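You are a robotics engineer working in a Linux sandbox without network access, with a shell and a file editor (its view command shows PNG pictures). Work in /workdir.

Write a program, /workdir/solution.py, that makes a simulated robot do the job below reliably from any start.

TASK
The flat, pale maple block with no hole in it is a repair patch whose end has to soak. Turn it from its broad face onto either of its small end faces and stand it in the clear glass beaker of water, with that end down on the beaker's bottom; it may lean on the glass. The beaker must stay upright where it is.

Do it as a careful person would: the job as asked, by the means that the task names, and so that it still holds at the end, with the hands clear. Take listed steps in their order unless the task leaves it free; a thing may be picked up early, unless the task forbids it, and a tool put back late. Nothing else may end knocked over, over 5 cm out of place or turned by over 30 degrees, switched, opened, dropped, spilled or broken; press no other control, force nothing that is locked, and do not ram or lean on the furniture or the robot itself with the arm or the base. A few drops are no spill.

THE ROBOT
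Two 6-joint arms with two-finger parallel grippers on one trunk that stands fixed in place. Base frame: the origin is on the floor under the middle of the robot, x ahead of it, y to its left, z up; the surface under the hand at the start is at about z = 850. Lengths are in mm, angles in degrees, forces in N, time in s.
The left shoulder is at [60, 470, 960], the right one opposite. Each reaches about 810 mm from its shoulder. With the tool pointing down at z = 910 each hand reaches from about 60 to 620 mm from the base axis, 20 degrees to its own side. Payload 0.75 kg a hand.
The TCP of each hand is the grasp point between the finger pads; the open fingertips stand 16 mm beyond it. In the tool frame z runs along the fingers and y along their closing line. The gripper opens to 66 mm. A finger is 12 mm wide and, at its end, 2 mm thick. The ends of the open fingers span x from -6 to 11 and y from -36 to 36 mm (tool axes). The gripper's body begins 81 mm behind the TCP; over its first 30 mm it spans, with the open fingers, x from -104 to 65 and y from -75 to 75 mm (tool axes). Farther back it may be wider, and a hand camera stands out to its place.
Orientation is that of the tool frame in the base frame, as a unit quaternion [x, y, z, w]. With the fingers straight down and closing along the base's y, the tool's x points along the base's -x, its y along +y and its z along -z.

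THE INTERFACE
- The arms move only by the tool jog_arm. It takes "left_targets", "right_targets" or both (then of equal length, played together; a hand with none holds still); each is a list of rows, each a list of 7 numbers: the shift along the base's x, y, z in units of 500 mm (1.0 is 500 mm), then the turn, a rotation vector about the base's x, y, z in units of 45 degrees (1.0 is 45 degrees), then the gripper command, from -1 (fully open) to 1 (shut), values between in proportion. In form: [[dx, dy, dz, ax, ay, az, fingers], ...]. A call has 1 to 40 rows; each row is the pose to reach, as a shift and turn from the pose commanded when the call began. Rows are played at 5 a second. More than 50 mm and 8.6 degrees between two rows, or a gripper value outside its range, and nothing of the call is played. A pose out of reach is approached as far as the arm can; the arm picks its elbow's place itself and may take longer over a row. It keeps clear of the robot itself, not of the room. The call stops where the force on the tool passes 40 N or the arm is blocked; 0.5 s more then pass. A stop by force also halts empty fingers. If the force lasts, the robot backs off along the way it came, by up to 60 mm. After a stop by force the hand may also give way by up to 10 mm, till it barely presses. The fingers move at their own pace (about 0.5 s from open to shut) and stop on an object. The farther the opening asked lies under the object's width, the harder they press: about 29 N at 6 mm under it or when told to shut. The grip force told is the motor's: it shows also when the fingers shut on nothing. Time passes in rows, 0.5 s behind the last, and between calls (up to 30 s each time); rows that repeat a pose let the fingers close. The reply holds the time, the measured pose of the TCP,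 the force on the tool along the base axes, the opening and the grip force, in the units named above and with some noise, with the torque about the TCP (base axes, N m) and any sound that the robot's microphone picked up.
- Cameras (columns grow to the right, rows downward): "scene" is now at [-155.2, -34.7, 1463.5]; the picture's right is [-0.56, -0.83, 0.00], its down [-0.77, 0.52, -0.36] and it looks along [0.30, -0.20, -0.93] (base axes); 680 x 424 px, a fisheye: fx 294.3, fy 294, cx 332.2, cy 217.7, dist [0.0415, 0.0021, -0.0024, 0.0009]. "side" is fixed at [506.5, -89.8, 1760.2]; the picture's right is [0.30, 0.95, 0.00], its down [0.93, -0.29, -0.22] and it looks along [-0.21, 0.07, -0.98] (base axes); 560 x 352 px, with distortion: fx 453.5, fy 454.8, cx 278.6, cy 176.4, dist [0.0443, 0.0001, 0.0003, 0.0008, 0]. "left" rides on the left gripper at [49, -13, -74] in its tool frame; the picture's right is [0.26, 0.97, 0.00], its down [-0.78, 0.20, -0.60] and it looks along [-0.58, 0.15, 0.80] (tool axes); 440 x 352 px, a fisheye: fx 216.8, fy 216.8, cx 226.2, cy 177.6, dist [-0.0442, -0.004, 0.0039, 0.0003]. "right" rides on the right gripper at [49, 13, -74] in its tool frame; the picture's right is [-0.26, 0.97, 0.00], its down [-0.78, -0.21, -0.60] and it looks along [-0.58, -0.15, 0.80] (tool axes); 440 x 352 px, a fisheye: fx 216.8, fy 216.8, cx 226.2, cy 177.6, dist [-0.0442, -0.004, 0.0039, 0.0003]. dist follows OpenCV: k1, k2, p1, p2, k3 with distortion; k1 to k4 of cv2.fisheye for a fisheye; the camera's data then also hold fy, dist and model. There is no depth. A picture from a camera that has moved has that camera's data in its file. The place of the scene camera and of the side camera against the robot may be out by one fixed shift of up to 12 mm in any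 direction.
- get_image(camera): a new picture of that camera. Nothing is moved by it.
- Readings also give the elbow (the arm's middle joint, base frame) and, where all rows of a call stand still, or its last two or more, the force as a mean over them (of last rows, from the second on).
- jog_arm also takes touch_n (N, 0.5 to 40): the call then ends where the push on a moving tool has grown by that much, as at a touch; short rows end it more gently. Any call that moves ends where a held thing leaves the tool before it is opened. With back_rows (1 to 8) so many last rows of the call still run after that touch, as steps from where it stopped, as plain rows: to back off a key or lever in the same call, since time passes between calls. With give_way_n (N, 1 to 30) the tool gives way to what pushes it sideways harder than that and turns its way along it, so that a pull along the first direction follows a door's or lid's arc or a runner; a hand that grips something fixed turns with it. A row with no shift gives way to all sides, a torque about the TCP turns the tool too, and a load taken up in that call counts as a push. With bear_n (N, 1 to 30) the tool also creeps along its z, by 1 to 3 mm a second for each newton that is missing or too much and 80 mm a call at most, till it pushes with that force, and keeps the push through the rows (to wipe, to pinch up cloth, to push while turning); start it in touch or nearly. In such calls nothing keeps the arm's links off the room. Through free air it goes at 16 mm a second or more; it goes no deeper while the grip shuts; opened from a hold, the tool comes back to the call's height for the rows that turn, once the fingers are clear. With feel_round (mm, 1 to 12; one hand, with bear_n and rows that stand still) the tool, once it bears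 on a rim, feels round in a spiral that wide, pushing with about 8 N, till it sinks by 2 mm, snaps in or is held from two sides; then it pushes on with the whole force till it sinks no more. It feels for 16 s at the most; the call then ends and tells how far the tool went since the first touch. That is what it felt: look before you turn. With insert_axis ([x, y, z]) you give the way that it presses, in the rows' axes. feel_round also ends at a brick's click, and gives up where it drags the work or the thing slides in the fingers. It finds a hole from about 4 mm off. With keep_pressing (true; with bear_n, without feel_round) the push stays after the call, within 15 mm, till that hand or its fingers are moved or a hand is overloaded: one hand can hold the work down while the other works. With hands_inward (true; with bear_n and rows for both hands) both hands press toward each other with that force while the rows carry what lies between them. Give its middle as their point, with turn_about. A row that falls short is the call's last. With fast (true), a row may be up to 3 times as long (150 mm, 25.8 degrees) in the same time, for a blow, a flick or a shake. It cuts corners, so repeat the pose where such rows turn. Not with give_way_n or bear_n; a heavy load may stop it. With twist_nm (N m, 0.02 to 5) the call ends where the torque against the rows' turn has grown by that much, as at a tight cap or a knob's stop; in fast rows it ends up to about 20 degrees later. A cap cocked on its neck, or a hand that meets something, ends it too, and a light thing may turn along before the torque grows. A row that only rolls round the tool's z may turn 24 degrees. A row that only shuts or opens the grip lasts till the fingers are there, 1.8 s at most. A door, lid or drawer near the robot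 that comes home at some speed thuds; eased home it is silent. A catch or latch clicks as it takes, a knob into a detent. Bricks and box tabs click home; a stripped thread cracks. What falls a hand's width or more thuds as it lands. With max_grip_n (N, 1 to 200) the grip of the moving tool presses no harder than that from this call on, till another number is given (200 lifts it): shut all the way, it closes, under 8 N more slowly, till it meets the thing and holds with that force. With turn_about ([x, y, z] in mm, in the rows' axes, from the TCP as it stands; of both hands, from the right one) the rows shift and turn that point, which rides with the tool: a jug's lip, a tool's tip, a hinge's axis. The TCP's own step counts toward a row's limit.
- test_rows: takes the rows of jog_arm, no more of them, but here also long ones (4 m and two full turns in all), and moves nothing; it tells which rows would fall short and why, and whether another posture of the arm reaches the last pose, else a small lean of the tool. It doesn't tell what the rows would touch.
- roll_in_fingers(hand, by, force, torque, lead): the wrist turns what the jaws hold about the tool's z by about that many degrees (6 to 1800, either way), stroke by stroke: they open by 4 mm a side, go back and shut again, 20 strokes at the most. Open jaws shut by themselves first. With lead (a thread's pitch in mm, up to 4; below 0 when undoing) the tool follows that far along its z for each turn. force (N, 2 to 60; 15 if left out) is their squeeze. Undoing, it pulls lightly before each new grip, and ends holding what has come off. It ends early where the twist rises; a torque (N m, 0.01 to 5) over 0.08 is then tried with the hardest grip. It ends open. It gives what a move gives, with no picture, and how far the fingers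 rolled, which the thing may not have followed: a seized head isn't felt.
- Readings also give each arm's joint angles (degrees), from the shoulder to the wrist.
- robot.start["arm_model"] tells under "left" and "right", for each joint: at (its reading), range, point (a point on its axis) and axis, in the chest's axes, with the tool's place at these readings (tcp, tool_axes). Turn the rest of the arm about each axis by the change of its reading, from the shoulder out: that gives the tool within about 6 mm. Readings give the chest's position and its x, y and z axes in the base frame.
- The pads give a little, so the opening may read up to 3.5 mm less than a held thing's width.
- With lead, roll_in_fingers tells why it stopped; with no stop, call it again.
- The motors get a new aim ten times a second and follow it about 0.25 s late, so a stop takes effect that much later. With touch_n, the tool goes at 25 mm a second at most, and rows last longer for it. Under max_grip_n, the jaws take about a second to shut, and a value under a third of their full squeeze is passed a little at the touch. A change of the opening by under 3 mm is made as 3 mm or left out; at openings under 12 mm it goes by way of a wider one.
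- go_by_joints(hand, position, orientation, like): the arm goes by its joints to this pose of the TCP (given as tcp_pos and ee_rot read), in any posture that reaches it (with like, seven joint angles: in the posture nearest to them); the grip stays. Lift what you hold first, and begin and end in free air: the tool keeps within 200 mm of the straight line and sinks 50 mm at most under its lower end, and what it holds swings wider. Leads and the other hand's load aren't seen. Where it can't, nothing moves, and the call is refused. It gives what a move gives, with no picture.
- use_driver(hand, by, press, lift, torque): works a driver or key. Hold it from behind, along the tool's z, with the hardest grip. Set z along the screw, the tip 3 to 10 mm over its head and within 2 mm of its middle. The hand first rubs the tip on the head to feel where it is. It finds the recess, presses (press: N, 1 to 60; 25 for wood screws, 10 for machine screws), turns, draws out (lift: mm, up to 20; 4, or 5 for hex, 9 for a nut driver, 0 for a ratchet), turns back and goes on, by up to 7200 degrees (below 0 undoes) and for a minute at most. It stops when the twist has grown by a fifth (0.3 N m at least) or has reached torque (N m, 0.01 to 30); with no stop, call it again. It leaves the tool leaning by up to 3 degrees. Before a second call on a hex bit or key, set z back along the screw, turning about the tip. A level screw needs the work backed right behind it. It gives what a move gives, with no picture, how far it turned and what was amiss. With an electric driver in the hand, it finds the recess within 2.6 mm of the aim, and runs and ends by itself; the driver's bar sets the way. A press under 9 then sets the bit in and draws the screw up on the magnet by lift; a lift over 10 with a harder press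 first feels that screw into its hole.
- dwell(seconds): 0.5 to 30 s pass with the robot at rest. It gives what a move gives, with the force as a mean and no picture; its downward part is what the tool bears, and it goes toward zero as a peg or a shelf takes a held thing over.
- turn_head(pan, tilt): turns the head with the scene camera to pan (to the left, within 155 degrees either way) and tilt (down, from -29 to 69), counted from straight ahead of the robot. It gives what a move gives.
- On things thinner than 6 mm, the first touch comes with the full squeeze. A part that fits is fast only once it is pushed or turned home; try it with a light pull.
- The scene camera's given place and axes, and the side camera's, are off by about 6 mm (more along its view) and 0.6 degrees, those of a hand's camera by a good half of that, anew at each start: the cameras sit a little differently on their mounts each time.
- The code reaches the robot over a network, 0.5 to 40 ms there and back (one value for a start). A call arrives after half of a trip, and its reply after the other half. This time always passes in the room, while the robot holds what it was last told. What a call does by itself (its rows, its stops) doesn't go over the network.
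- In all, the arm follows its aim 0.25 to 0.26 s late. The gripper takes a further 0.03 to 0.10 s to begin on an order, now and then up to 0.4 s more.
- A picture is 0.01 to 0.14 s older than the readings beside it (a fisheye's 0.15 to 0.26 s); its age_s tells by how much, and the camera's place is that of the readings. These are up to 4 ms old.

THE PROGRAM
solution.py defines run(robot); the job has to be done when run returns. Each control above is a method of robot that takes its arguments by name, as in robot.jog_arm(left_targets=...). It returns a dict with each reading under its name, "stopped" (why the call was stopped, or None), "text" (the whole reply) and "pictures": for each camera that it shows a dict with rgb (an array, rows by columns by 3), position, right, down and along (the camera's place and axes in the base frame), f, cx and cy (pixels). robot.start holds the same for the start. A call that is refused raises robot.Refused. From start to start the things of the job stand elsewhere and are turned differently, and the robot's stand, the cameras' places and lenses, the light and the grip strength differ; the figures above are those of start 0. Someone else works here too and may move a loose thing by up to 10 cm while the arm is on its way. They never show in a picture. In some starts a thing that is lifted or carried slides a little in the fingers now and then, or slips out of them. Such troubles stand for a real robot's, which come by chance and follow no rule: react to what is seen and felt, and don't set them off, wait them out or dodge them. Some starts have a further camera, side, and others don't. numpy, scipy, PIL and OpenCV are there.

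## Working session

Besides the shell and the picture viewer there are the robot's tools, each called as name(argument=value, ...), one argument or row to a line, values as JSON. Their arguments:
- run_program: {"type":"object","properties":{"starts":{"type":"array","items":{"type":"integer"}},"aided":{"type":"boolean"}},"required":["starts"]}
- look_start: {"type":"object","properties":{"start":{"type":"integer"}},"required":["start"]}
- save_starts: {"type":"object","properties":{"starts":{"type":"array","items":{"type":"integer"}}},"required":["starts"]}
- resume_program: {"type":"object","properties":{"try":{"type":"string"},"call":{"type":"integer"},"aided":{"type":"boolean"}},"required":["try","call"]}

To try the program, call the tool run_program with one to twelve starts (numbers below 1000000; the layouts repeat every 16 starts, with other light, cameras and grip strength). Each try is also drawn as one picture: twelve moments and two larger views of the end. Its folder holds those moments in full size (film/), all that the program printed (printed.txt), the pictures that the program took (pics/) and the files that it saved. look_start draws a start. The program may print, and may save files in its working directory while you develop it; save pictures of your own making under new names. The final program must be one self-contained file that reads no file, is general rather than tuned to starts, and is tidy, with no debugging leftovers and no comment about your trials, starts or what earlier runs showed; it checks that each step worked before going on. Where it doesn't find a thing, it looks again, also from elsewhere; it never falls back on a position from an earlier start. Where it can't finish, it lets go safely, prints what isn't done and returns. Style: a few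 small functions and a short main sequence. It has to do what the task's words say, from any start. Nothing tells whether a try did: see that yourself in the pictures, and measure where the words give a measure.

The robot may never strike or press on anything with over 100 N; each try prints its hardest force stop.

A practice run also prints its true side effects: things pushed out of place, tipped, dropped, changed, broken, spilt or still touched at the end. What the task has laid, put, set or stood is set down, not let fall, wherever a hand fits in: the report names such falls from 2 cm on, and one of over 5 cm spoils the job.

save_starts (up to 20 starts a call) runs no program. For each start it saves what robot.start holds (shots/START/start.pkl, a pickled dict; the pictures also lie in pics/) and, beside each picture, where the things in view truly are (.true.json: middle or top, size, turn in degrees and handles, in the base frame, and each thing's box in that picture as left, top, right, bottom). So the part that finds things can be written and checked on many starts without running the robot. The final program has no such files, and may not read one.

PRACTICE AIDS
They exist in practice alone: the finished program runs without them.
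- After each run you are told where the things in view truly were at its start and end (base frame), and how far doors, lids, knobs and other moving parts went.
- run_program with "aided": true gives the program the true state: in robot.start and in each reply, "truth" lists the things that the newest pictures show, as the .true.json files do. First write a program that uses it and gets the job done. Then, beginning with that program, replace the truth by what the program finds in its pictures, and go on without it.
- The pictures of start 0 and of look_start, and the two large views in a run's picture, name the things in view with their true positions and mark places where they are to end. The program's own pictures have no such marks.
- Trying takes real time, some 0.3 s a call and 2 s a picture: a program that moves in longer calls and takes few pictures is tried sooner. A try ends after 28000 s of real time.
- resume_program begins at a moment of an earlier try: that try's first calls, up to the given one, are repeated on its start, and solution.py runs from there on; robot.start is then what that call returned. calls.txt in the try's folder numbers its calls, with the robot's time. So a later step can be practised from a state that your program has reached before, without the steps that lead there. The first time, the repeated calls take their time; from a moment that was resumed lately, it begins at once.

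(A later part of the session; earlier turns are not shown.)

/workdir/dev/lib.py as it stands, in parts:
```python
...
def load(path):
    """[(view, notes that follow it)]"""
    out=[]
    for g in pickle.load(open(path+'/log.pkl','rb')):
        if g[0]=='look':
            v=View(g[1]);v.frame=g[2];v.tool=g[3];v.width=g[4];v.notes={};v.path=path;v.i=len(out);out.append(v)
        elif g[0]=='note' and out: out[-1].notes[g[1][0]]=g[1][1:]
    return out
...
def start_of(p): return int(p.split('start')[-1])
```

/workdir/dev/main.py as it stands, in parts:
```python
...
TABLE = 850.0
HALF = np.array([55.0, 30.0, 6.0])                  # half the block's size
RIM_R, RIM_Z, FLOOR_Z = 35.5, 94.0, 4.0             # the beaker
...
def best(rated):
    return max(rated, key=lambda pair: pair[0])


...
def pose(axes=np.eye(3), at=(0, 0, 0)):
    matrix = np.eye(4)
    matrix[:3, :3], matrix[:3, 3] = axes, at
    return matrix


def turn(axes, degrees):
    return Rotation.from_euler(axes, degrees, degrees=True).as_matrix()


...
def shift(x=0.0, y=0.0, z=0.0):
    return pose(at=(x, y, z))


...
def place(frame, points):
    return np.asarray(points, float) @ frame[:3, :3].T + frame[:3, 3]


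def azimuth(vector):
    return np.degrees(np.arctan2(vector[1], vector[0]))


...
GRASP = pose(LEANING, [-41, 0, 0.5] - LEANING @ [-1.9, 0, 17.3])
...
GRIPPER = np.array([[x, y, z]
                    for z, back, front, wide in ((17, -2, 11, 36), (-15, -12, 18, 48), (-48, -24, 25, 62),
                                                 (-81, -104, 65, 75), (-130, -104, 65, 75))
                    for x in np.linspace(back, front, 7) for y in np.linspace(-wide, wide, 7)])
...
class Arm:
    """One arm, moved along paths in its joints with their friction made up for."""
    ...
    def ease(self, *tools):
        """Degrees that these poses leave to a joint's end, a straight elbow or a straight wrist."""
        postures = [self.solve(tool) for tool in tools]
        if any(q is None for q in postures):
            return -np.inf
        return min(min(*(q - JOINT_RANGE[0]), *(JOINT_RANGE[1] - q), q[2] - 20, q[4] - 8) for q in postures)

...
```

```bash
cd /workdir; grep -E "held" runs/027_start165/notes.txt | cut -c1-150 | awk 'NR%3==1'; cat dev/lib.py | head -60; cat dev/dbg.py | head -60
```

```text
stopped in row 7 (right hand): the held thing left the tool; the commanded pose is now the measured one
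held 0.89 [10.3  1.5  5.6 -0.3 -3.8  0. ]
held 0.90 [10.2  1.5  5.6 -0.3 -3.8 -0. ]
held 0.93 [10.2  1.5  5.7 -0.2 -3.8  0.1]
held 0.93 [10.   1.6  5.8 -0.3 -3.8 -0. ]
held 0.96 [10.1  1.6  5.7 -0.1 -3.8  0.2]
held 0.84 [10.2  1.5  5.7 -0.3 -3.8 -0. ]
held 0.85 [10.1  0.7  5.5 -0.4 -3.9 -0.8]
held 0.85 [10.1  0.7  5.7 -0.3 -4.1 -0.7]
held 0.84 [10.5  0.2  1.3 -0.9  0.1 -1.6]
held 0.84 [10.5  0.3  1.  -0.6  0.4 -1.3]
held 0.84 [10.7  0.1  0.9 -0.8  0.3 -1.4]
held 0.86 [ 9.9  0.6  1.4 -0.2  0.4 -0.7]
held 0.84 [10.8  0.   0.8 -0.9  0.2 -1.7]
held 0.83 [ 9.7  0.7  1.3  0.2  0.7 -0.1]
exec(open('../solution.py').read())
import sys,glob
LAY=pickle.load(open('lay.pkl','rb'))
def load(path):
    """[(view, notes that follow it)]"""
    out=[]
    for g in pickle.load(open(path+'/log.pkl','rb')):
        if g[0]=='look':
            v=View(g[1]);v.frame=g[2];v.tool=g[3];v.width=g[4];v.notes={};v.path=path;v.i=len(out);out.append(v)
        elif g[0]=='note' and out: out[-1].notes[g[1][0]]=g[1][1:]
    return out
def big(v,sc=3): return cv2.resize(v.picture['rgb'][...,::-1],None,fx=sc,fy=sc,interpolation=cv2.INTER_CUBIC)
def draw(im,v,T,model,sc=3,col=(255,0,0),step=2):
    for u in v.pixels(place(T,model[:,0])).reshape(-1,2)[::step]:
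        if np.abs(u).max()<2000: cv2.circle(im,tuple(int(a*16) for a in (u+.5)*sc-.5),14,col,-1,cv2.LINE_AA,4)
    return im
def around(im,u,half,sc=3): return cv2.getRectSubPix(im,(2*half*sc,2*half*sc),tuple(float(a) for a in np.asarray(u)*sc))
def label(im,t): cv2.putText(im,t,(3,14),0,.5,(0,255,0),1);return im
def tile(ims,cols,out='../v/a.png'):
    h=max(i.shape[0] for i in ims);w=max(i.shape[1] for i in ims)
    M=np.zeros((-(-len(ims)//cols)*h,cols*w,3),np.uint8)
    for k,i in enumerate(ims): M[k//cols*h:k//cols*h+i.shape[0],k%cols*w:k%cols*w+i.shape[1]]=i
    cv2.imwrite(out,M)
def start_of(p): return int(p.split('start')[-1])
def draw(v,T,model,w=None,box=None,sc=3,im=None):
    if im is None: im=cv2.resize(v.pic['rgb'][...,::-1],None,fx=sc,fy=sc,interpolation=cv2.INTER_CUBIC)
    uv=v.px(apply(T,model[:,0]))
    for i,s in enumerate(uv):
        g=1 if w is None else float(w[i])
        for u in s[::2]: cv2.circle(im,tuple(int(a*16) for a in (u+.5)*sc-.5),16,(255*g,0,255*(1-g)),-1,cv2.LINE_AA,4)
    return im
def around(im,u,half,sc=3):
    return cv2.getRectSubPix(im,(2*half*sc,2*half*sc),tuple(float(a) for a in np.asarray(u)*sc))
def tile(ims,cols):
    h=max(i.shape[0] for i in ims);w=max(i.shape[1] for i in ims)
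    M=np.zeros((-(-len(ims)//cols)*h,cols*w,3),np.uint8)
    for k,i in enumerate(ims): M[k//cols*h:k//cols*h+i.shape[0],k%cols*w:k%cols*w+i.shape[1]]=i
    return M
def six(T): return np.r_[T[:3,3],Rot.from_matrix(T[:3,:3]).as_euler('xyz',degrees=True)]
```

```bash
cd /workdir/dev; cat > t60.py <<'E'
from lib import *
np.set_printoptions(precision=2,suppress=True,linewidth=190)
L=pickle.load(open(sys.argv[1]+'/log.pkl','rb'))
class R: start=None
arm=Arm(R,'right');prev=None;on=False
for g in L:
    if g[0]=='note' and g[1][0]=='peek': on=True
    if g[0]=='jog' and g[1]=='right':
        arm.reply=g[2];q=arm.joints
        if on: print('jog',g[2]['clock'],q,q-prev,np.array(g[2]['right_force']))
        prev=q
    if on and g[0]=='note' and g[1][0]=='insert': print('      ',g[1][2])
E
python3 t60.py ../runs/027_start165 | head -100
```

```text
jog 87.9 [  66.58   36.04   59.03  -68.58   38.26 -105.2 ] [  2.12  -0.62  -4.15  22.5    6.03 -22.34] [ 4.4  7.2 -0.6]
       [  3.67  -0.91 120.09]
jog 90.4 [  66.61   36.13   60.83  -67.89   37.9  -105.21] [ 0.03  0.1   1.79  0.69 -0.36 -0.01] [ -3.2 -11.5  -5.8]
       [ -1.9   -1.62 106.51]
jog 92.9 [  66.69   36.19   60.15  -67.38   38.1  -104.47] [ 0.08  0.06 -0.68  0.51  0.21  0.74] [ 0.4  0.1 -2.7]
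       [ -1.58   1.8  109.17]
jog 95.4 [  66.59   36.11   59.86  -67.45   38.06 -104.58] [-0.1  -0.08 -0.29 -0.07 -0.05 -0.11] [-3.5 -9.3 -5.7]
       [ -0.3    1.53 111.6 ]
jog 97.8 [  66.47   36.12   59.41  -67.15   38.14 -104.88] [-0.12  0.02 -0.45  0.3   0.08 -0.3 ] [-1.9 -6.1 -4.7]
       [  1.3    0.84 114.86]
jog 100.3 [  66.57   36.14   58.69  -66.82   38.63 -105.53] [ 0.11  0.01 -0.71  0.32  0.49 -0.66] [-2.7 -8.8 -4.9]
       [  1.8    1.23 118.71]
jog 102.7 [  66.53   36.     58.34  -66.41   38.44 -106.41] [-0.04 -0.13 -0.35  0.41 -0.18 -0.88] [ 1.2  5.8 -0.9]
       [  2.38   1.58 122.89]
jog 105.1 [  66.54   36.04   58.19  -66.96   38.09 -106.98] [ 0.01  0.04 -0.15 -0.55 -0.36 -0.57] [-1.9 -1.9 -4.7]
       [  4.05   1.24 124.71]
jog 107.8 [  67.24   36.     58.02  -66.77   37.45 -112.35] [ 0.7  -0.05 -0.17  0.19 -0.64 -5.37] [-2.1 -5.6 -5. ]
       [  1.14   2.63 128.  ]
jog 110.2 [  67.3    36.03   57.52  -66.6    37.49 -113.58] [ 0.06  0.04 -0.5   0.16  0.05 -1.23] [-1.   0.  -2.5]
       [  1.6    1.85 130.7 ]
jog 112.6 [  67.28   35.94   57.14  -66.52   37.42 -114.99] [-0.02 -0.09 -0.38  0.08 -0.07 -1.41] [ 0.4  1.1 -2.6]
       [  2.49   1.14 134.9 ]
jog 115.1 [  67.29   35.94   56.99  -66.5    37.29 -115.15] [ 0.01 -0.   -0.15  0.02 -0.13 -0.16] [ 1.7  4.1 -1.1]
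       [  3.41   1.19 136.37]
jog 117.5 [  67.26   35.89   56.52  -66.34   36.9  -116.29] [-0.03 -0.05 -0.47  0.16 -0.39 -1.14] [ 5.1 14.1  2.1]
       [  5.02   1.82 141.06]
jog 120.4 [  66.64   35.84   58.72  -65.74   38.5  -107.74] [-0.62 -0.05  2.2   0.6   1.6   8.55] [-0.1  0.7 -2.6]
       [ -0.82  -0.75 120.43]
jog 122.8 [  66.71   36.18   60.45  -68.64   37.88 -104.3 ] [ 0.07  0.34  1.73 -2.9  -0.62  3.45] [ -4.8 -13.3  -3.6]
       [ -0.25   0.27 109.84]
jog 125.5 [  66.81   37.52   60.12  -69.82   38.08 -102.9 ] [ 0.1   1.33 -0.32 -1.18  0.2   1.39] [-0.5 -2.2  3.5]
       [ 1.3   0.32 97.86]
jog 128.0 [  66.91   37.97   59.66  -70.15   38.02 -102.43] [ 0.1   0.46 -0.47 -0.33 -0.06  0.47] [0.9 3.7 9.6]
       [ 1.71  0.6  95.33]
jog 130.6 [  66.93   37.98   59.54  -70.01   38.27 -102.73] [ 0.02  0.01 -0.12  0.14  0.25 -0.3 ] [0.1 1.4 2.8]
       [ 2.    1.45 96.72]
jog 133.1 [  67.01   38.19   59.14  -69.88   38.72 -103.29] [ 0.08  0.21 -0.41  0.13  0.45 -0.56] [ -6.5 -16.2   3.8]
       [ 2.01  0.88 97.22]
jog 135.7 [  66.99   38.17   59.19  -69.96   38.52 -103.68] [-0.02 -0.02  0.05 -0.08 -0.2  -0.39] [-3.4 -5.2  6.4]
       [ 2.21  0.75 97.72]
jog 138.2 [  66.97   38.14   59.29  -70.18   38.27 -103.96] [-0.02 -0.04  0.11 -0.22 -0.25 -0.28] [-2.8 -4.4  6.3]
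       [ 2.51  0.64 97.96]
jog 140.7 [  66.99   38.29   59.01  -70.11   38.32 -104.53] [ 0.02  0.15 -0.29  0.07  0.04 -0.57] [-1.2 -1.8  7.9]
       [ 2.99  0.89 97.72]
jog 143.4 [  67.47   38.4    58.67  -70.14   38.37 -108.52] [ 0.47  0.11 -0.34 -0.03  0.06 -3.99] [-2.2 -4.8  6.3]
       [  3.95   0.77 100.78]
jog 146.2 [  68.27   38.55   58.28  -70.05   38.3  -113.89] [ 0.81  0.15 -0.39  0.09 -0.07 -5.37] [0.3 0.3 7.8]
       [  4.98   0.86 102.47]
jog 149.2 [  66.49   38.49   55.26  -58.68   40.9  -115.47] [-1.78 -0.06 -3.03 11.36  2.59 -1.58] [-1.5 -4.1 -0.2]
       [ 1.33  1.89 98.17]
jog 151.7 [  66.8    38.31   55.95  -60.22   41.22 -113.49] [ 0.31 -0.19  0.69 -1.54  0.32  1.98] [1.3 5.3 6.5]
       [ 0.58  2.06 97.87]
jog 154.2 [  66.83   38.44   55.67  -60.05   41.15 -114.59] [ 0.03  0.13 -0.27  0.17 -0.07 -1.09] [2.1 8.  6.1]
       [ 0.83  1.31 99.23]
jog 156.7 [  66.63   38.39   53.08  -56.78   43.12 -118.65] [-0.2  -0.05 -2.6   3.26  1.97 -4.07] [-2.  -6.6 -0.5]
       [ -0.36  -2.12 110.62]
jog 159.3 [  66.63   38.36   55.87  -59.24   41.39 -114.82] [-0.   -0.02  2.79 -2.45 -1.73  3.84] [ -7.3 -17.7  -3.4]
       [ 0.03  1.37 96.71]
jog 161.8 [  66.65   38.55   55.85  -59.33   41.36 -115.22] [ 0.02  0.19 -0.01 -0.09 -0.03 -0.4 ] [-0.3  1.5  3.4]
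       [-0.36 -1.61 95.08]
jog 164.3 [  66.68   38.49   56.31  -59.69   40.77 -114.31] [ 0.04 -0.07  0.46 -0.36 -0.59  0.91] [ 5.9 15.2  2.3]
       [-0.1   0.83 92.88]
jog 166.8 [  66.7    38.48   56.2   -59.16   41.07 -115.77] [ 0.01 -0.   -0.11  0.53  0.3  -1.46] [-0.9 -4.4 -3.5]
       [-1.37 -1.3  92.53]
jog 169.3 [  66.7    38.36   56.35  -59.36   40.93 -114.71] [ 0.01 -0.12  0.15 -0.2  -0.15  1.06] [ 6.8 15.6  1.5]
       [-1.12  1.4  92.19]
jog 171.9 [  66.58   37.33   55.96  -59.35   41.19 -114.82] [-0.13 -1.04 -0.39  0.01  0.26 -0.11] [ 7.9 18.9  2.3]
       [ -0.62  -1.85 108.56]
jog 174.4 [  66.64   37.26   55.84  -59.36   41.53 -114.17] [ 0.06 -0.07 -0.11 -0.01  0.34  0.65] [-0.5 -4.3 -3.7]
       [ -0.42  -1.02 110.27]
jog 176.9 [  66.62   37.24   55.65  -59.11   41.65 -113.61] [-0.01 -0.02 -0.2   0.25  0.12  0.55] [ 0.7  4.6 -2.2]
       [ -0.54   0.5  111.43]
jog 179.6 [  66.7    38.32   55.83  -59.95   41.64 -112.71] [ 0.08  1.08  0.18 -0.84 -0.01  0.9 ] [ -3.7 -10.   -0.9]
       [ 0.4   1.98 97.19]
jog 182.1 [  66.77   38.25   55.92  -59.83   41.59 -113.37] [ 0.07 -0.07  0.09  0.11 -0.05 -0.66] [-1.5 -4.9  1.8]
       [ 0.22  1.83 98.48]
jog 184.6 [  66.8    38.31   55.81  -59.14   41.34 -115.72] [ 0.03  0.05 -0.11  0.69 -0.24 -2.35] [0.5 1.1 1.8]
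       [-0.85 -0.23 98.18]
jog 187.2 [  66.84   40.55   56.    -59.09   41.28 -115.76] [ 0.04  2.25  0.19  0.06 -0.07 -0.04] [ 0.6  0.  -1.3]
       [-2.71 -2.26 69.78]
jog 189.9 [  66.12   38.91   63.71  -68.     35.88 -102.33] [-0.72 -1.64  7.71 -8.92 -5.4  13.43] [ 4.2  7.7 -1.1]
jog 192.1 [ 66.25  39.83  67.28 -74.73  34.31 -94.15] [ 0.13  0.91  3.57 -6.72 -1.56  8.19] [-1.1 -0.6 -2.5]
jog 194.3 [ 66.13  41.3   67.79 -77.13  33.37 -90.94] [-0.13  1.47  0.52 -2.41 -0.95  3.2 ] [-3.2 -9.6  0. ]
jog 199.7 [ 66.37  41.94  67.6  -78.58  33.21 -90.01] [ 0.25  0.64 -0.2  -1.45 -0.16  0.93] [ 0.7  0.6 -2.6]
jog 205.7 [ 66.41  42.03  67.42 -77.95  33.17 -89.75] [ 0.04  0.09 -0.18  0.64 -0.04  0.26] [-1.  -3.1 -3.5]
jog 208.1 [ 66.4   42.01  67.4  -77.81  33.65 -90.21] [-0.01 -0.02 -0.02  0.13  0.49 -0.46] [-1.4 -6.4 -2.3]
jog 210.4 [  66.44   40.1    62.86  -69.19   35.44 -100.36] [  0.04  -1.91  -4.54   8.63   1.79 -10.15] [ 1.7  2.8 -1.4]
jog 212.7 [  66.45   40.06   62.91  -69.3    35.42 -100.28] [ 0.01 -0.04  0.05 -0.12 -0.02  0.08] [ 2.2  2.8 -0.4]
jog 215.0 [  66.49   38.97   57.32  -60.37   38.35 -111.42] [  0.05  -1.09  -5.59   8.93   2.93 -11.14] [ 6.8 20.1 -0.3]
jog 223.4 [ 39.3   10.29  70.41 -31.61  79.24 -50.96] [-27.19 -28.68  13.09  28.76  40.9   60.45] [-4.8 -3.4 -5.9]
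jog 231.2 [ 11.45 -22.15  92.63  -2.   110.02  11.57] [-27.85 -32.44  22.22  29.61  30.78  62.53] [4.6 0.8 5.5]
```

```bash
cd /workdir/dev; cat > t61.py <<'E'
from lib import *
np.set_printoptions(precision=1,suppress=True,linewidth=190)
rows=[];cnt=[]
for p in sorted(sum([glob.glob(f'../runs/{r}_*') for r in sys.argv[1:]],[])):
    try: L=pickle.load(open(p+'/log.pkl','rb'))
    except Exception: continue
    last=None;step=False;n=0
    for g in L:
        if g[0]!='note': continue
        k=g[1][0]
        if k=='step': step=True
        if k=='peek': last=None
        if k=='insert':
            e=g[1][2];n+=1
            if last is not None: rows.append((start_of(p),step,*last,*e))
            last=e;step=False
    cnt.append(n)
print(sorted(cnt),np.mean(cnt))
R=np.array(rows,float)
oh=np.hypot(abs(R[:,2])+6,abs(R[:,3])+30)-30.59
down=(R[:,1]==1)&(R[:,4]>=96)&(oh<=0.8)
D=R[down]
print('down steps',len(D),'in',(D[:,7]<90).sum())
for d in D[np.argsort(D[:,3])]: print(int(d[0]),d[2:5],d[5:],'IN' if d[7]<90 else '')
E
python3 t61.py 025 027
```

```text
[0, 3, 3, 4, 4, 4, 4, 4, 4, 4, 5, 5, 5, 5, 6, 6, 6, 6, 7, 8, 13, 19, 39, 40] 8.5
down steps 33 in 23
170 [  0.   -0.7 110.1] [ 0.5 -1.  82.1] IN
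163 [ -1.   -0.6 109.5] [-3.7  0.4 88.4] IN
161 [ -1.   -0.6 103.6] [-2.1 -0.  75.6] IN
167 [ -1.1  -0.5 107. ] [-1.1  0.5 83. ] IN
147 [ -1.3  -0.4 101.5] [-4.7  0.6 79.5] IN
162 [  1.8  -0.3 106.6] [ 2.3  1.  95. ] 
165 [-0.8 -0.2 98.2] [-2.7 -2.3 69.8] IN
169 [ 0.1 -0.2 98.9] [-0.9  0.4 83.7] IN
123 [ -0.7  -0.2 101.6] [-1.9  1.2 80.6] IN
171 [ -1.   -0.1 102.9] [-2.   0.1 78.3] IN
111 [ -1.8  -0.1 103.7] [-3.3 -0.2 81.1] IN
168 [  0.7  -0.1 102. ] [-0.2 -0.1 82.2] IN
144 [  0.7  -0.  105.2] [ 1.   0.1 96.9] 
160 [ -0.1  -0.  103.1] [-1.6 -0.1 83.7] IN
163 [ -0.6  -0.  101.6] [-0.9  1.2 95.3] 
85 [  2.5   0.  100. ] [ 0.6  1.3 86.8] IN
153 [  0.1   0.  100.8] [-0.5 -0.9 81.9] IN
164 [ -0.7   0.  101. ] [-1.9  0.2 82.3] IN
65 [ -0.4   0.1 107.1] [-1.2 -1.  84.1] IN
144 [ 1.   0.1 96.9] [-2.3 -1.5 71.4] IN
170 [-2.4  0.2 96.2] [-2.1  0.4 95.9] 
40 [  1.1   0.2 109.9] [-0.7  0.1 84.8] IN
130 [  1.3   0.3 103.8] [-0.6  0.3 80.1] IN
165 [ -0.2   0.3 109.8] [ 1.3  0.3 97.9] 
113 [-1.6  0.3 99.4] [-1.6 -0.5 81. ] IN
165 [ 1.3  0.3 97.9] [ 1.7  0.6 95.3] 
153 [ -1.7   0.4 101.7] [-1.1  0.6 95.8] 
170 [ -1.1   0.4 104.8] [-0.7  1.2 95.8] 
54 [  1.1   0.4 100.5] [-0.7  0.9 81.6] IN
169 [  0.2   0.5 104.6] [ 0.7  2.  94. ] 
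57 [ -0.2   0.5 102. ] [-0.5 -0.3 80.1] IN
165 [ -0.5   0.5 111.4] [ 0.4  2.  97.2] 
162 [ 0.6  0.6 99.4] [-0.1  0.7 84.8] IN
```

```bash
cd /workdir/dev; cat > t62.py <<'E'
from lib import *
np.set_printoptions(precision=1,suppress=True,linewidth=190)
rows=[]
for p in sorted(sum([glob.glob(f'../runs/{r}_*') for r in sys.argv[1:]],[])):
    try: L=pickle.load(open(p+'/log.pkl','rb'))
    except Exception: continue
    last=None;step=False
    for g in L:
        if g[0]!='note': continue
        k=g[1][0]
        if k=='step': step=True
        if k=='peek': last=None
        if k=='insert':
            e=g[1][2]
            if last is not None: rows.append((start_of(p),step,*last,*e))
            last=e;step=False
R=np.array(rows,float)
oh=np.hypot(abs(R[:,2])+6,abs(R[:,3])+30)-30.59
down=(R[:,1]==1)&(R[:,4]>=96)&(oh<=0.8)
D=R[down]
print('down steps',len(D),'in',(D[:,7]<90).sum())
for lo in np.arange(-0.9,0.8,0.3):
    m=(D[:,3]>=lo)&(D[:,3]<lo+0.3);print(round(lo,1),m.sum(),(D[m,7]<90).sum())
print('stuck',np.sort(D[D[:,7]>=90,6]))
print('stuck h',np.sort(D[D[:,7]>=90,7]))
print('in',np.sort(D[D[:,7]<90,6]))
E
python3 t62.py 009 015 016 020 025 026 027
```

```text
Traceback (most recent call last):
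  File "/workdir/dev/t62.py", line 15, in <module>
    if last is not None: rows.append((start_of(p),step,*last,*e))
                                     ^^^^^^^^^^^^^^^^^^^^^^^^^^^
TypeError: Value after * must be an iterable, not float
```

```bash
cd /workdir/dev; for r in 009 015 016 020; do f=$(ls -d ../runs/${r}_* | head -1); grep -E "insert|step" $f/notes.txt | head -5; done; python3 t62.py 015 016 020 025 026 027;  python3 t62.py 020 025 026 027
```

```text
insert 119.00 0.63 [  1.8   3.6 122.9] [0.8 2.4] [-1.2  0.6] [529.1 -24.1 938. ] [-0.4, -1.2, -2.4]
insert 101.00 0.66 [ -1.1  -0.7 104.4] [0.1 0.2] [-1.2  0.4] [528.9 -24.  937.5] [-5.9, -3.6, -4.6]
insert 82.00 0.67 [-0.3  0.5 98.9] [-1.1  1.1] [-1.5  0.4] [528.1 -23.7 936.8] [11.8, 5.8, 6.1]
insert 109.00 0.63 [ -1.1   1.7 100.6] [-0.9 -0.7] [-1.4  0.1] [528.1 -23.5 936.1] [2.8, 3.0, 1.0]
insert 101.00 0.66 [-0.3  0.5 99.9] [-0.8 -0.7] [-1.2 -0.3] [528.3 -23.6 936.1] [-7.5, -4.0, -2.6]
step 119.00
insert 0.67 [ -1.6   6.3 117.9] [-0.2  0.7] [-1.5  1.6] [381.8  66.9 937.3] [-7.7, -6.0, -5.5]
step 101.00
insert 0.69 [-1.5  0.3 98.5] [-0.7  0.4] [-1.5  1.1] [381.3  67.1 937.3] [-6.3, -5.6, -4.5]
step 82.00
insert 0.58 [  1.5  -2.4 116.2] [-0.8  1.4] [ 3.1 -2. ] [376.2  72.  938.2] [3.0, 15.5, 1.6]
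insert 0.58 [ -0.9  -2.5 104. ] [-0.4 -0.3] [ 2.9 -2.4] [376.7  72.  940.6] [-1.7, -12.6, -5.1]
step 102.00 2.65
insert 0.57 [  0.5   1.4 103.3] [-0.9 -0.1] [ 2.5 -2.6] [376.8  71.7 937.9] [-0.5, -4.3, -2.4]
step 102.00 1.51
insert 0.53 [  2.3  -7.3 115.4] [-1.   0.3] [-0.  0.] [384.   68.  940.1] [-1.0, -2.5, -2.7]
insert 0.53 [ -0.2   1.3 101. ] [0.1 0.5] [-0. -0.] [384.6  67.6 939.1] [-0.6, -3.0, -2.7]
step 100.99 1.32
insert 0.53 [ -0.6  -0.7 100.6] [-0.2 -0.6] [-0.1  0. ] [384.2  67.4 939.3] [-3.3, -7.9, -3.7]
step 100.63 0.82
down steps 114 in 65
-0.9 2 1
-0.6 19 15
-0.3 32 16
-0.0 28 10
0.3 30 20
0.6 3 3
stuck [-2.  -1.5 -1.4 -1.2 -1.2 -0.9 -0.6 -0.5  0.1  0.3  0.4  0.6  0.6  0.6  0.6  0.7  0.7  0.9  0.9  0.9  0.9  0.9  0.9  1.   1.   1.   1.   1.1  1.1  1.2  1.2  1.2  1.2  1.2  1.3  1.3  1.3
  1.4  1.5  1.5  1.5  1.5  1.5  1.6  1.6  1.9  2.   2.   2.5]
stuck h [90.7 90.8 91.4 92.1 93.2 93.3 93.4 93.5 93.8 93.8 93.8 94.  94.  94.  94.2 94.2 94.2 94.5 94.5 94.6 94.8 94.9 95.  95.  95.  95.2 95.2 95.2 95.3 95.3 95.3 95.3 95.5 95.8 95.8 95.9 96.2
 96.4 96.4 96.4 96.5 96.9 97.  97.2 97.2 97.7 97.9 98.3 98.8]
in [-2.3 -1.5 -1.2 -1.2 -1.2 -1.  -1.  -1.  -0.9 -0.9 -0.9 -0.8 -0.7 -0.7 -0.6 -0.6 -0.5 -0.5 -0.5 -0.5 -0.5 -0.4 -0.4 -0.4 -0.4 -0.3 -0.2 -0.2 -0.2 -0.2 -0.1 -0.1 -0.1 -0.  -0.   0.1  0.1
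  0.1  0.2  0.2  0.2  0.2  0.2  0.2  0.3  0.3  0.3  0.3  0.3  0.4  0.4  0.4  0.5  0.6  0.7  0.8  0.8  0.8  0.8  0.8  0.9  0.9  1.   1.2  1.3]
down steps 86 in 53
-0.9 2 1
-0.6 12 11
-0.3 26 15
-0.0 21 8
0.3 23 16
0.6 2 2
stuck [-1.2 -0.9  0.1  0.3  0.4  0.6  0.6  0.6  0.7  0.7  0.9  0.9  0.9  0.9  0.9  1.   1.   1.1  1.1  1.2  1.2  1.2  1.3  1.3  1.3  1.4  1.5  1.5  1.6  1.9  2.   2.   2.5]
stuck h [90.7 91.4 92.1 93.3 93.4 93.5 93.8 93.8 94.  94.  94.  94.2 94.5 94.5 94.6 94.8 95.  95.  95.2 95.3 95.3 95.3 95.5 95.8 95.8 95.9 96.4 96.5 96.9 97.  97.2 97.2 97.9]
in [-2.3 -1.5 -1.2 -1.2 -1.2 -1.  -1.  -1.  -0.9 -0.9 -0.8 -0.7 -0.7 -0.6 -0.5 -0.5 -0.5 -0.4 -0.4 -0.4 -0.4 -0.3 -0.2 -0.2 -0.1 -0.1 -0.1 -0.  -0.   0.1  0.1  0.1  0.2  0.2  0.2  0.2  0.2
  0.3  0.3  0.3  0.3  0.4  0.4  0.4  0.5  0.6  0.7  0.8  0.8  0.9  0.9  1.2  1.3]
```

```bash
cd /workdir/dev; export OMP_NUM_THREADS=1; cat > t63.py <<'E'
from lib import *
import json
np.set_printoptions(precision=0,suppress=True,linewidth=190)
class R: start=None
arm=Arm(R,'right');left=Arm(R,'left')
rng=np.random.default_rng(0)
def room(tool,beaker):
    hull=place(inv(beaker)@tool,GRIPPER)
    return np.maximum(norm(hull[:,:2],axis=1)-RIM_R,hull[:,2]-RIM_Z).min()
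def merit(a,tool,beaker): return min(a.ease(tool,shift(z=60)@tool),room(tool,beaker))
def grasp(x,lean):
    L=turn('y',180-lean);return pose(L,[x,0,0.5]-L@[-1.9,0,17.3])
bad=[]
for s in range(16):
    th={t['name'][:3]:t for t in json.load(open(f'../shots/{s}/pics/000_scene.true.json'))['things']}
    b=np.array(th['map']['centre']);yaw=th['map']['yaw'];k=np.array(th['lab']['centre']);K=pose(at=(k[0],k[1],TABLE))
    n=0;f=0;tight=0
    while n<200:
        a=rng.uniform(0,2*np.pi);r=rng.uniform(50,100)
        B=pose(turn('z',yaw+rng.normal()*8),b+[r*np.cos(a),r*np.sin(a),0])
        if norm(np.maximum(np.abs(place(inv(B),k)[:2])-HALF[:2],0))<36+10: continue
        n+=1
        m=max(merit(arm,B@pose(turn('z',e))@GRASP,K) for e in (0,180))
        if m<0: f+=1;bad.append((s,B,K))
        elif m<8: tight+=1
    print(s,b[:2],yaw,k[:2],f/2,tight/2)
print(len(bad)/32,'%')
pickle.dump(bad,open('bad.pkl','wb'))
cl=cg=0
for s,B,K in bad:
    ml=max(merit(left,B@pose(turn('z',e))@GRASP,K) for e in (0,180))
    mg=max(merit(arm,B@pose(turn('z',e))@grasp(x,l),K) for e in (0,180) for x in (-41,-20,0,20,41) for l in (-25,-15,-5,5,15,22,30,38))
    cl+=ml>5;cg+=mg>5
print('left',cl/len(bad),'family',cg/len(bad))
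E
python3 t63.py
```

```text
0 [ 368. -114.] -30.0 [530. -28.] 0.0 0.0
1 [ 395. -110.] 84.0 [376.  80.] 0.0 0.0
2 [323. -94.] 178.0 [425.  91.] 0.0 0.0
3 [ 414. -118.] -42.0 [446. 165.] 7.5 3.0
4 [433. -62.] -157.0 [308.  73.] 7.5 6.0
5 [ 384. -139.] 120.0 [450. 106.] 0.0 0.0
6 [530. -62.] 30.0 [349.  -8.] 30.5 6.5
7 [ 511. -171.] -135.0 [328.  22.] 0.0 0.0
8 [ 386. -119.] 28.0 [423. 125.] 0.0 0.0
9 [ 438. -141.] -103.0 [431.  44.] 0.0 0.0
10 [ 380. -109.] -100.0 [420.  15.] 0.0 0.0
11 [ 291. -203.] -55.0 [391.  49.] 0.0 0.0
12 [353. -69.] 174.0 [493. 127.] 0.0 0.0
13 [ 354. -193.] 21.0 [365.   7.] 0.0 0.0
14 [ 370. -193.] 166.0 [382.  64.] 0.0 0.0
15 [ 266. -105.] -105.0 [372. 132.] 0.0 0.0
2.84375 %
left 0.12087912087912088 family 0.7912087912087912
```

```bash
cd /workdir; grep -l "block has moved\|not where" runs/0{09,15,16,20,25,27}_*/notes.txt | wc -l; for f in $(grep -l "block has moved" runs/0{09,15,16,20,25,27}_*/notes.txt); do echo $f; grep -E "^hover" $f | head -2 | cut -c1-80; done
```

```text
25
runs/009_start0/notes.txt
hover 0.94 0.94 [ 369.6 -112.3  857.4    0.3    0.5  149.8]
hover 0.83 0.88 [ 388.  -164.8  858.3    0.4    0.8  151.2]
runs/009_start10/notes.txt
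hover 0.99 0.96 [ 379.8 -112.8  853.    -0.2    1.    80.3]
hover 0.37 0.39 [ 376.5 -175.3  875.7   -2.     1.   167.2]
runs/009_start12/notes.txt
hover 0.97 0.86 [350.6 -82.3 854.9   2.2   1.6 173. ]
hover 0.96 0.88 [367.9 -30.7 852.2  -1.5   1.2  -2.4]
runs/009_start5/notes.txt
hover 1.00 0.95 [ 385.  -134.7  854.    -0.2    0.3  121.7]
hover 1.00 0.98 [ 332.9 -186.   854.2   -0.3    0.2  125.4]
runs/015_start16/notes.txt
hover 0.93 0.82 [ 370.9 -113.2  856.     0.    -1.3  -30.2]
hover 0.83 0.79 [ 373.3 -171.3  857.    -0.2   -1.4  -19. ]
runs/015_start18/notes.txt
hover 0.94 0.91 [313.3 -88.8 852.3   1.6   1.5  -3.1]
hover 0.91 0.80 [ 270.4 -155.7  850.7    0.3    2.   -21.1]
runs/015_start28/notes.txt
hover 0.95 0.90 [354.4 -84.  853.   -2.6   1.3  -7.6]
hover 0.97 0.80 [ 419.2 -130.   851.5   -2.1    1.3   -5.7]
runs/016_start17/notes.txt
hover 0.78 0.85 [ 391.  -100.7  861.2    2.2   -5.    82.1]
hover 0.72 0.82 [ 366.1 -160.   861.2    2.7   -5.    80.2]
runs/016_start24/notes.txt
hover 0.79 0.85 [ 395.4 -130.7  850.1   -5.3    0.2   30.9]
hover 0.93 0.90 [385.9 -44.  851.5  -4.2   0.   32.2]
runs/016_start29/notes.txt
hover 0.93 0.85 [ 361.5 -189.1  860.7   -2.    -2.1   24.1]
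hover 0.94 0.88 [ 410.6 -249.5  859.2   -4.2   -1.8   23.9]
runs/016_start31/notes.txt
hover 0.79 0.95 [ 267.9 -121.8  844.1   -1.     3.9   75.6]
hover 0.65 0.93 [299.2 -56.2 844.4  -1.7   3.5  74.3]
runs/016_start32/notes.txt
hover 0.97 0.86 [ 370.4 -112.8  856.6    0.2   -1.   -30.1]
hover 0.95 0.93 [409.6 -70.7 856.1   0.4  -1.3 -33.5]
runs/016_start34/notes.txt
hover 0.97 0.87 [313.1 -86.6 853.4   1.7   1.4  -2.7]
hover 0.94 0.86 [284.3 -25.  852.7   1.1   1.6  -1. ]
runs/020_start39/notes.txt
hover 0.59 0.75 [ 508.9 -176.8  844.6   -1.8    0.7   48.4]
hover 0.52 0.77 [ 502.5 -270.5  844.8   -0.9    1.6   46. ]
runs/020_start40/notes.txt
hover 0.62 0.28 [ 355.6 -240.5  853.7   -0.3   -1.5   98.6]
hover 0.55 0.51 [ 336.6 -128.8  859.3   -1.3   -3.5  120.4]
runs/020_start42/notes.txt
hover 1.00 0.95 [ 378.4 -112.8  851.3   -0.1    1.1   80.2]
hover 0.98 0.96 [ 351.9 -200.4  851.4    0.4    1.1   82.3]
runs/025_start111/notes.txt
hover 0 0.89 [ 270.3 -122.3  843.7   -1.8    3.9   74.9]
hover 0 0.91 [ 268.4 -121.3  843.9   -2.     3.8   74. ]
runs/025_start113/notes.txt
hover 0 0.92 [ 391.1 -102.2  864.2    2.6   -3.9   82.3]
hover 0 0.89 [ 417.2 -157.   865.6    2.1   -4.3   84.7]
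runs/025_start123/notes.txt
hover 0 0.92 [ 289.5 -209.6  854.8   -1.1   -0.2  -55.3]
hover 0 0.89 [ 257.4 -263.4  854.7   -1.5   -0.1  -51.6]
runs/025_start130/notes.txt
hover 0 0.94 [314.2 -88.  852.5   1.7   0.9  -2.9]
hover 0 0.88 [ 272.  -116.4  852.3    1.5    1.3   -3.6]
runs/027_start160/notes.txt
hover 0 0.79 [ 370.4 -111.5  855.5    0.3   -0.7  -29.7]
hover 0 0.91 [ 406.1 -171.6  855.2   -0.2   -0.9  -32.4]
runs/027_start162/notes.txt
hover 0 0.92 [314.5 -87.2 852.3   1.5   0.9  -2.8]
hover 0 0.82 [393.5 -89.  853.    1.6   0.7  -2.9]
runs/027_start166/notes.txt
hover 0 0.90 [533.7 -60.9 855.2   1.6  -1.9  23.1]
runs/027_start168/notes.txt
hover 0 0.88 [ 393.4 -130.1  849.7   -4.5    0.4   31.3]
hover 0 0.87 [ 337.1 -161.2  851.5   -4.4    0.7   31.2]
runs/027_start170/notes.txt
hover 0 0.87 [ 378.  -114.   851.3    0.1    1.3   80.1]
hover 0 0.85 [ 400.8 -193.   850.3    0.2    1.1   80.3]
```

```bash
cd /workdir/dev; export OMP_NUM_THREADS=1; cat > t64.py <<'E'
from lib import *
import time
np.set_printoptions(precision=0,suppress=True,linewidth=190)
class R: start=None
arm=Arm(R,'right')
def freedom(tool,beaker):
    hull=place(inv(beaker)@tool,GRIPPER)
    return min(arm.ease(tool,shift(z=60)@tool),np.maximum(norm(hull[:,:2],axis=1)-RIM_R,hull[:,2]-RIM_Z).min())
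bad=pickle.load(open('bad.pkl','rb'))
ms=[]
for s,B,K in bad:
    t0=time.time()
    top=B[:3,3]+[0,0,6]
    touches=[pose(turn('ZY',[h,180-l]),top)@shift(z=-17) for h in range(-15,136,15) for l in (20,35,50)]
    away=azimuth(B[:3,3]-K[:3,3])
    ways=[shift(*(turn('z',away+a)@[100,0,0])) for a in range(-90,91,30)]
    def g(b): return max(freedom(b@pose(turn('z',e))@GRASP,K) for e in (0,180))
    gm,way=best((g(w@B),w) for w in ways)
    m,t=best((min(freedom(t,K),freedom(way@t,K)),t) for t in touches)
    ms.append((gm,m))
    if len(ms)%4==0: print(s,B[:2,3],round(azimuth(B[:3,0])),K[:2,3],'way',way[:2,3],round(gm),'touch',round(m),Rotation.from_matrix(t[:3,:3]@turn('y',180)).as_euler('ZYX',degrees=True),round(time.time()-t0,2))
ms=np.array(ms);print((ms[:,0]>5).mean(),[(ms[:,1]>x).mean() for x in (0,10,15,20,25)])
E
python3 t64.py; cat ../runs/027_start166/calls.txt | head -24 | cut -c1-110
```

```text
3 [500. -68.] -38 [446. 165.] way [-73. -68.] 37 touch 32 [  0. -50.   0.] 0.02
3 [465. -32.] -44 [446. 165.] way [-81. -58.] 33 touch 32 [ 90. -50.   0.] 0.02
3 [454. -33.] -36 [446. 165.] way [-46. -89.] 37 touch 33 [ 90. -50.   0.] 0.02
4 [435.  22.] -165 [308.  73.] way [ 14. -99.] 37 touch 30 [ 90. -50.   0.] 0.02
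4 [411.  33.] -163 [308.  73.] way [ 63. -78.] 37 touch 30 [ 90. -50.   0.] 0.02
4 [412.  32.] -151 [308.  73.] way [ 62. -78.] 36 touch 30 [ 90. -50.   0.] 0.02
4 [436.  19.] -161 [308.  73.] way [ 60. -80.] 37 touch 30 [ 90. -50.   0.] 0.02
6 [510.  27.] 25 [349.  -8.] way [ 67. -74.] 24 touch 22 [ 75. -50.  -0.] 0.01
6 [574.  12.] 25 [349.  -8.] way [   9. -100.] 29 touch 19 [ 60. -50.   0.] 0.01
6 [519.  -6.] 24 [349.  -8.] way [   1. -100.] 35 touch 27 [ 75. -50.  -0.] 0.02
6 [463. -19.] 22 [349.  -8.] way [ 41. -91.] 34 touch 31 [ 90. -50.   0.] 0.02
6 [438. -83.] 16 [349.  -8.] way [ 76. -64.] 33 touch 34 [ 90. -35.   0.] 0.02
6 [475.   4.] 25 [349.  -8.] way [ 58. -82.] 30 touch 25 [ 90. -50.   0.] 0.02
6 [509. -15.] 31 [349.  -8.] way [ 46. -89.] 36 touch 28 [ 60. -35.   0.] 0.02
6 [471. -46.] 20 [349.  -8.] way [ 68. -74.] 36 touch 28 [ 90. -35.   0.] 0.02
6 [438. -69.] 24 [349.  -8.] way [ 82. -57.] 33 touch 32 [ 90. -35.   0.] 0.02
6 [488.  20.] 24 [349.  -8.] way [ 66. -75.] 23 touch 19 [ 90. -50.   0.] 0.01
6 [452. -35.] 28 [349.  -8.] way [ 71. -71.] 34 touch 29 [ 90. -50.   0.] 0.02
6 [501. -11.] 31 [349.  -8.] way [ 48. -87.] 36 touch 27 [ 75. -35.   0.] 0.02
6 [507.  35.] 29 [349.  -8.] way [ 26. -97.] 25 touch 24 [ 75. -50.  -0.] 0.01
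6 [450. -56.] 28 [349.  -8.] way [ 90. -43.] 36 touch 26 [ 90. -50.   0.] 0.02
6 [612. -21.] 20 [349.  -8.] way [  -5. -100.] 29 touch 18 [ 60. -50.   0.] 0.02
1.0 [np.float64(1.0), np.float64(1.0), np.float64(1.0), np.float64(0.8571428571428571), np.float64(0.7142857142857143)]
1 6.2 s jog_arm
2 7.3 s turn_head
3 7.4 s get_image
4 8.5 s turn_head
5 8.5 s get_image
6 13.2 s jog_arm
7 13.2 s get_image
8 13.3 s get_image
9 16.1 s jog_arm
10 16.1 s get_image
11 18.3 s jog_arm
12 18.3 s get_image
13 20.0 s jog_arm
14 23.3 s jog_arm
15 30.1 s jog_arm
16 31.1 s turn_head
17 31.1 s get_image
18 32.2 s turn_head
19 32.2 s get_image
20 34.1 s jog_arm
21 36.0 s jog_arm
22 37.1 s turn_head
23 37.1 s get_image
24 38.2 s turn_head
```

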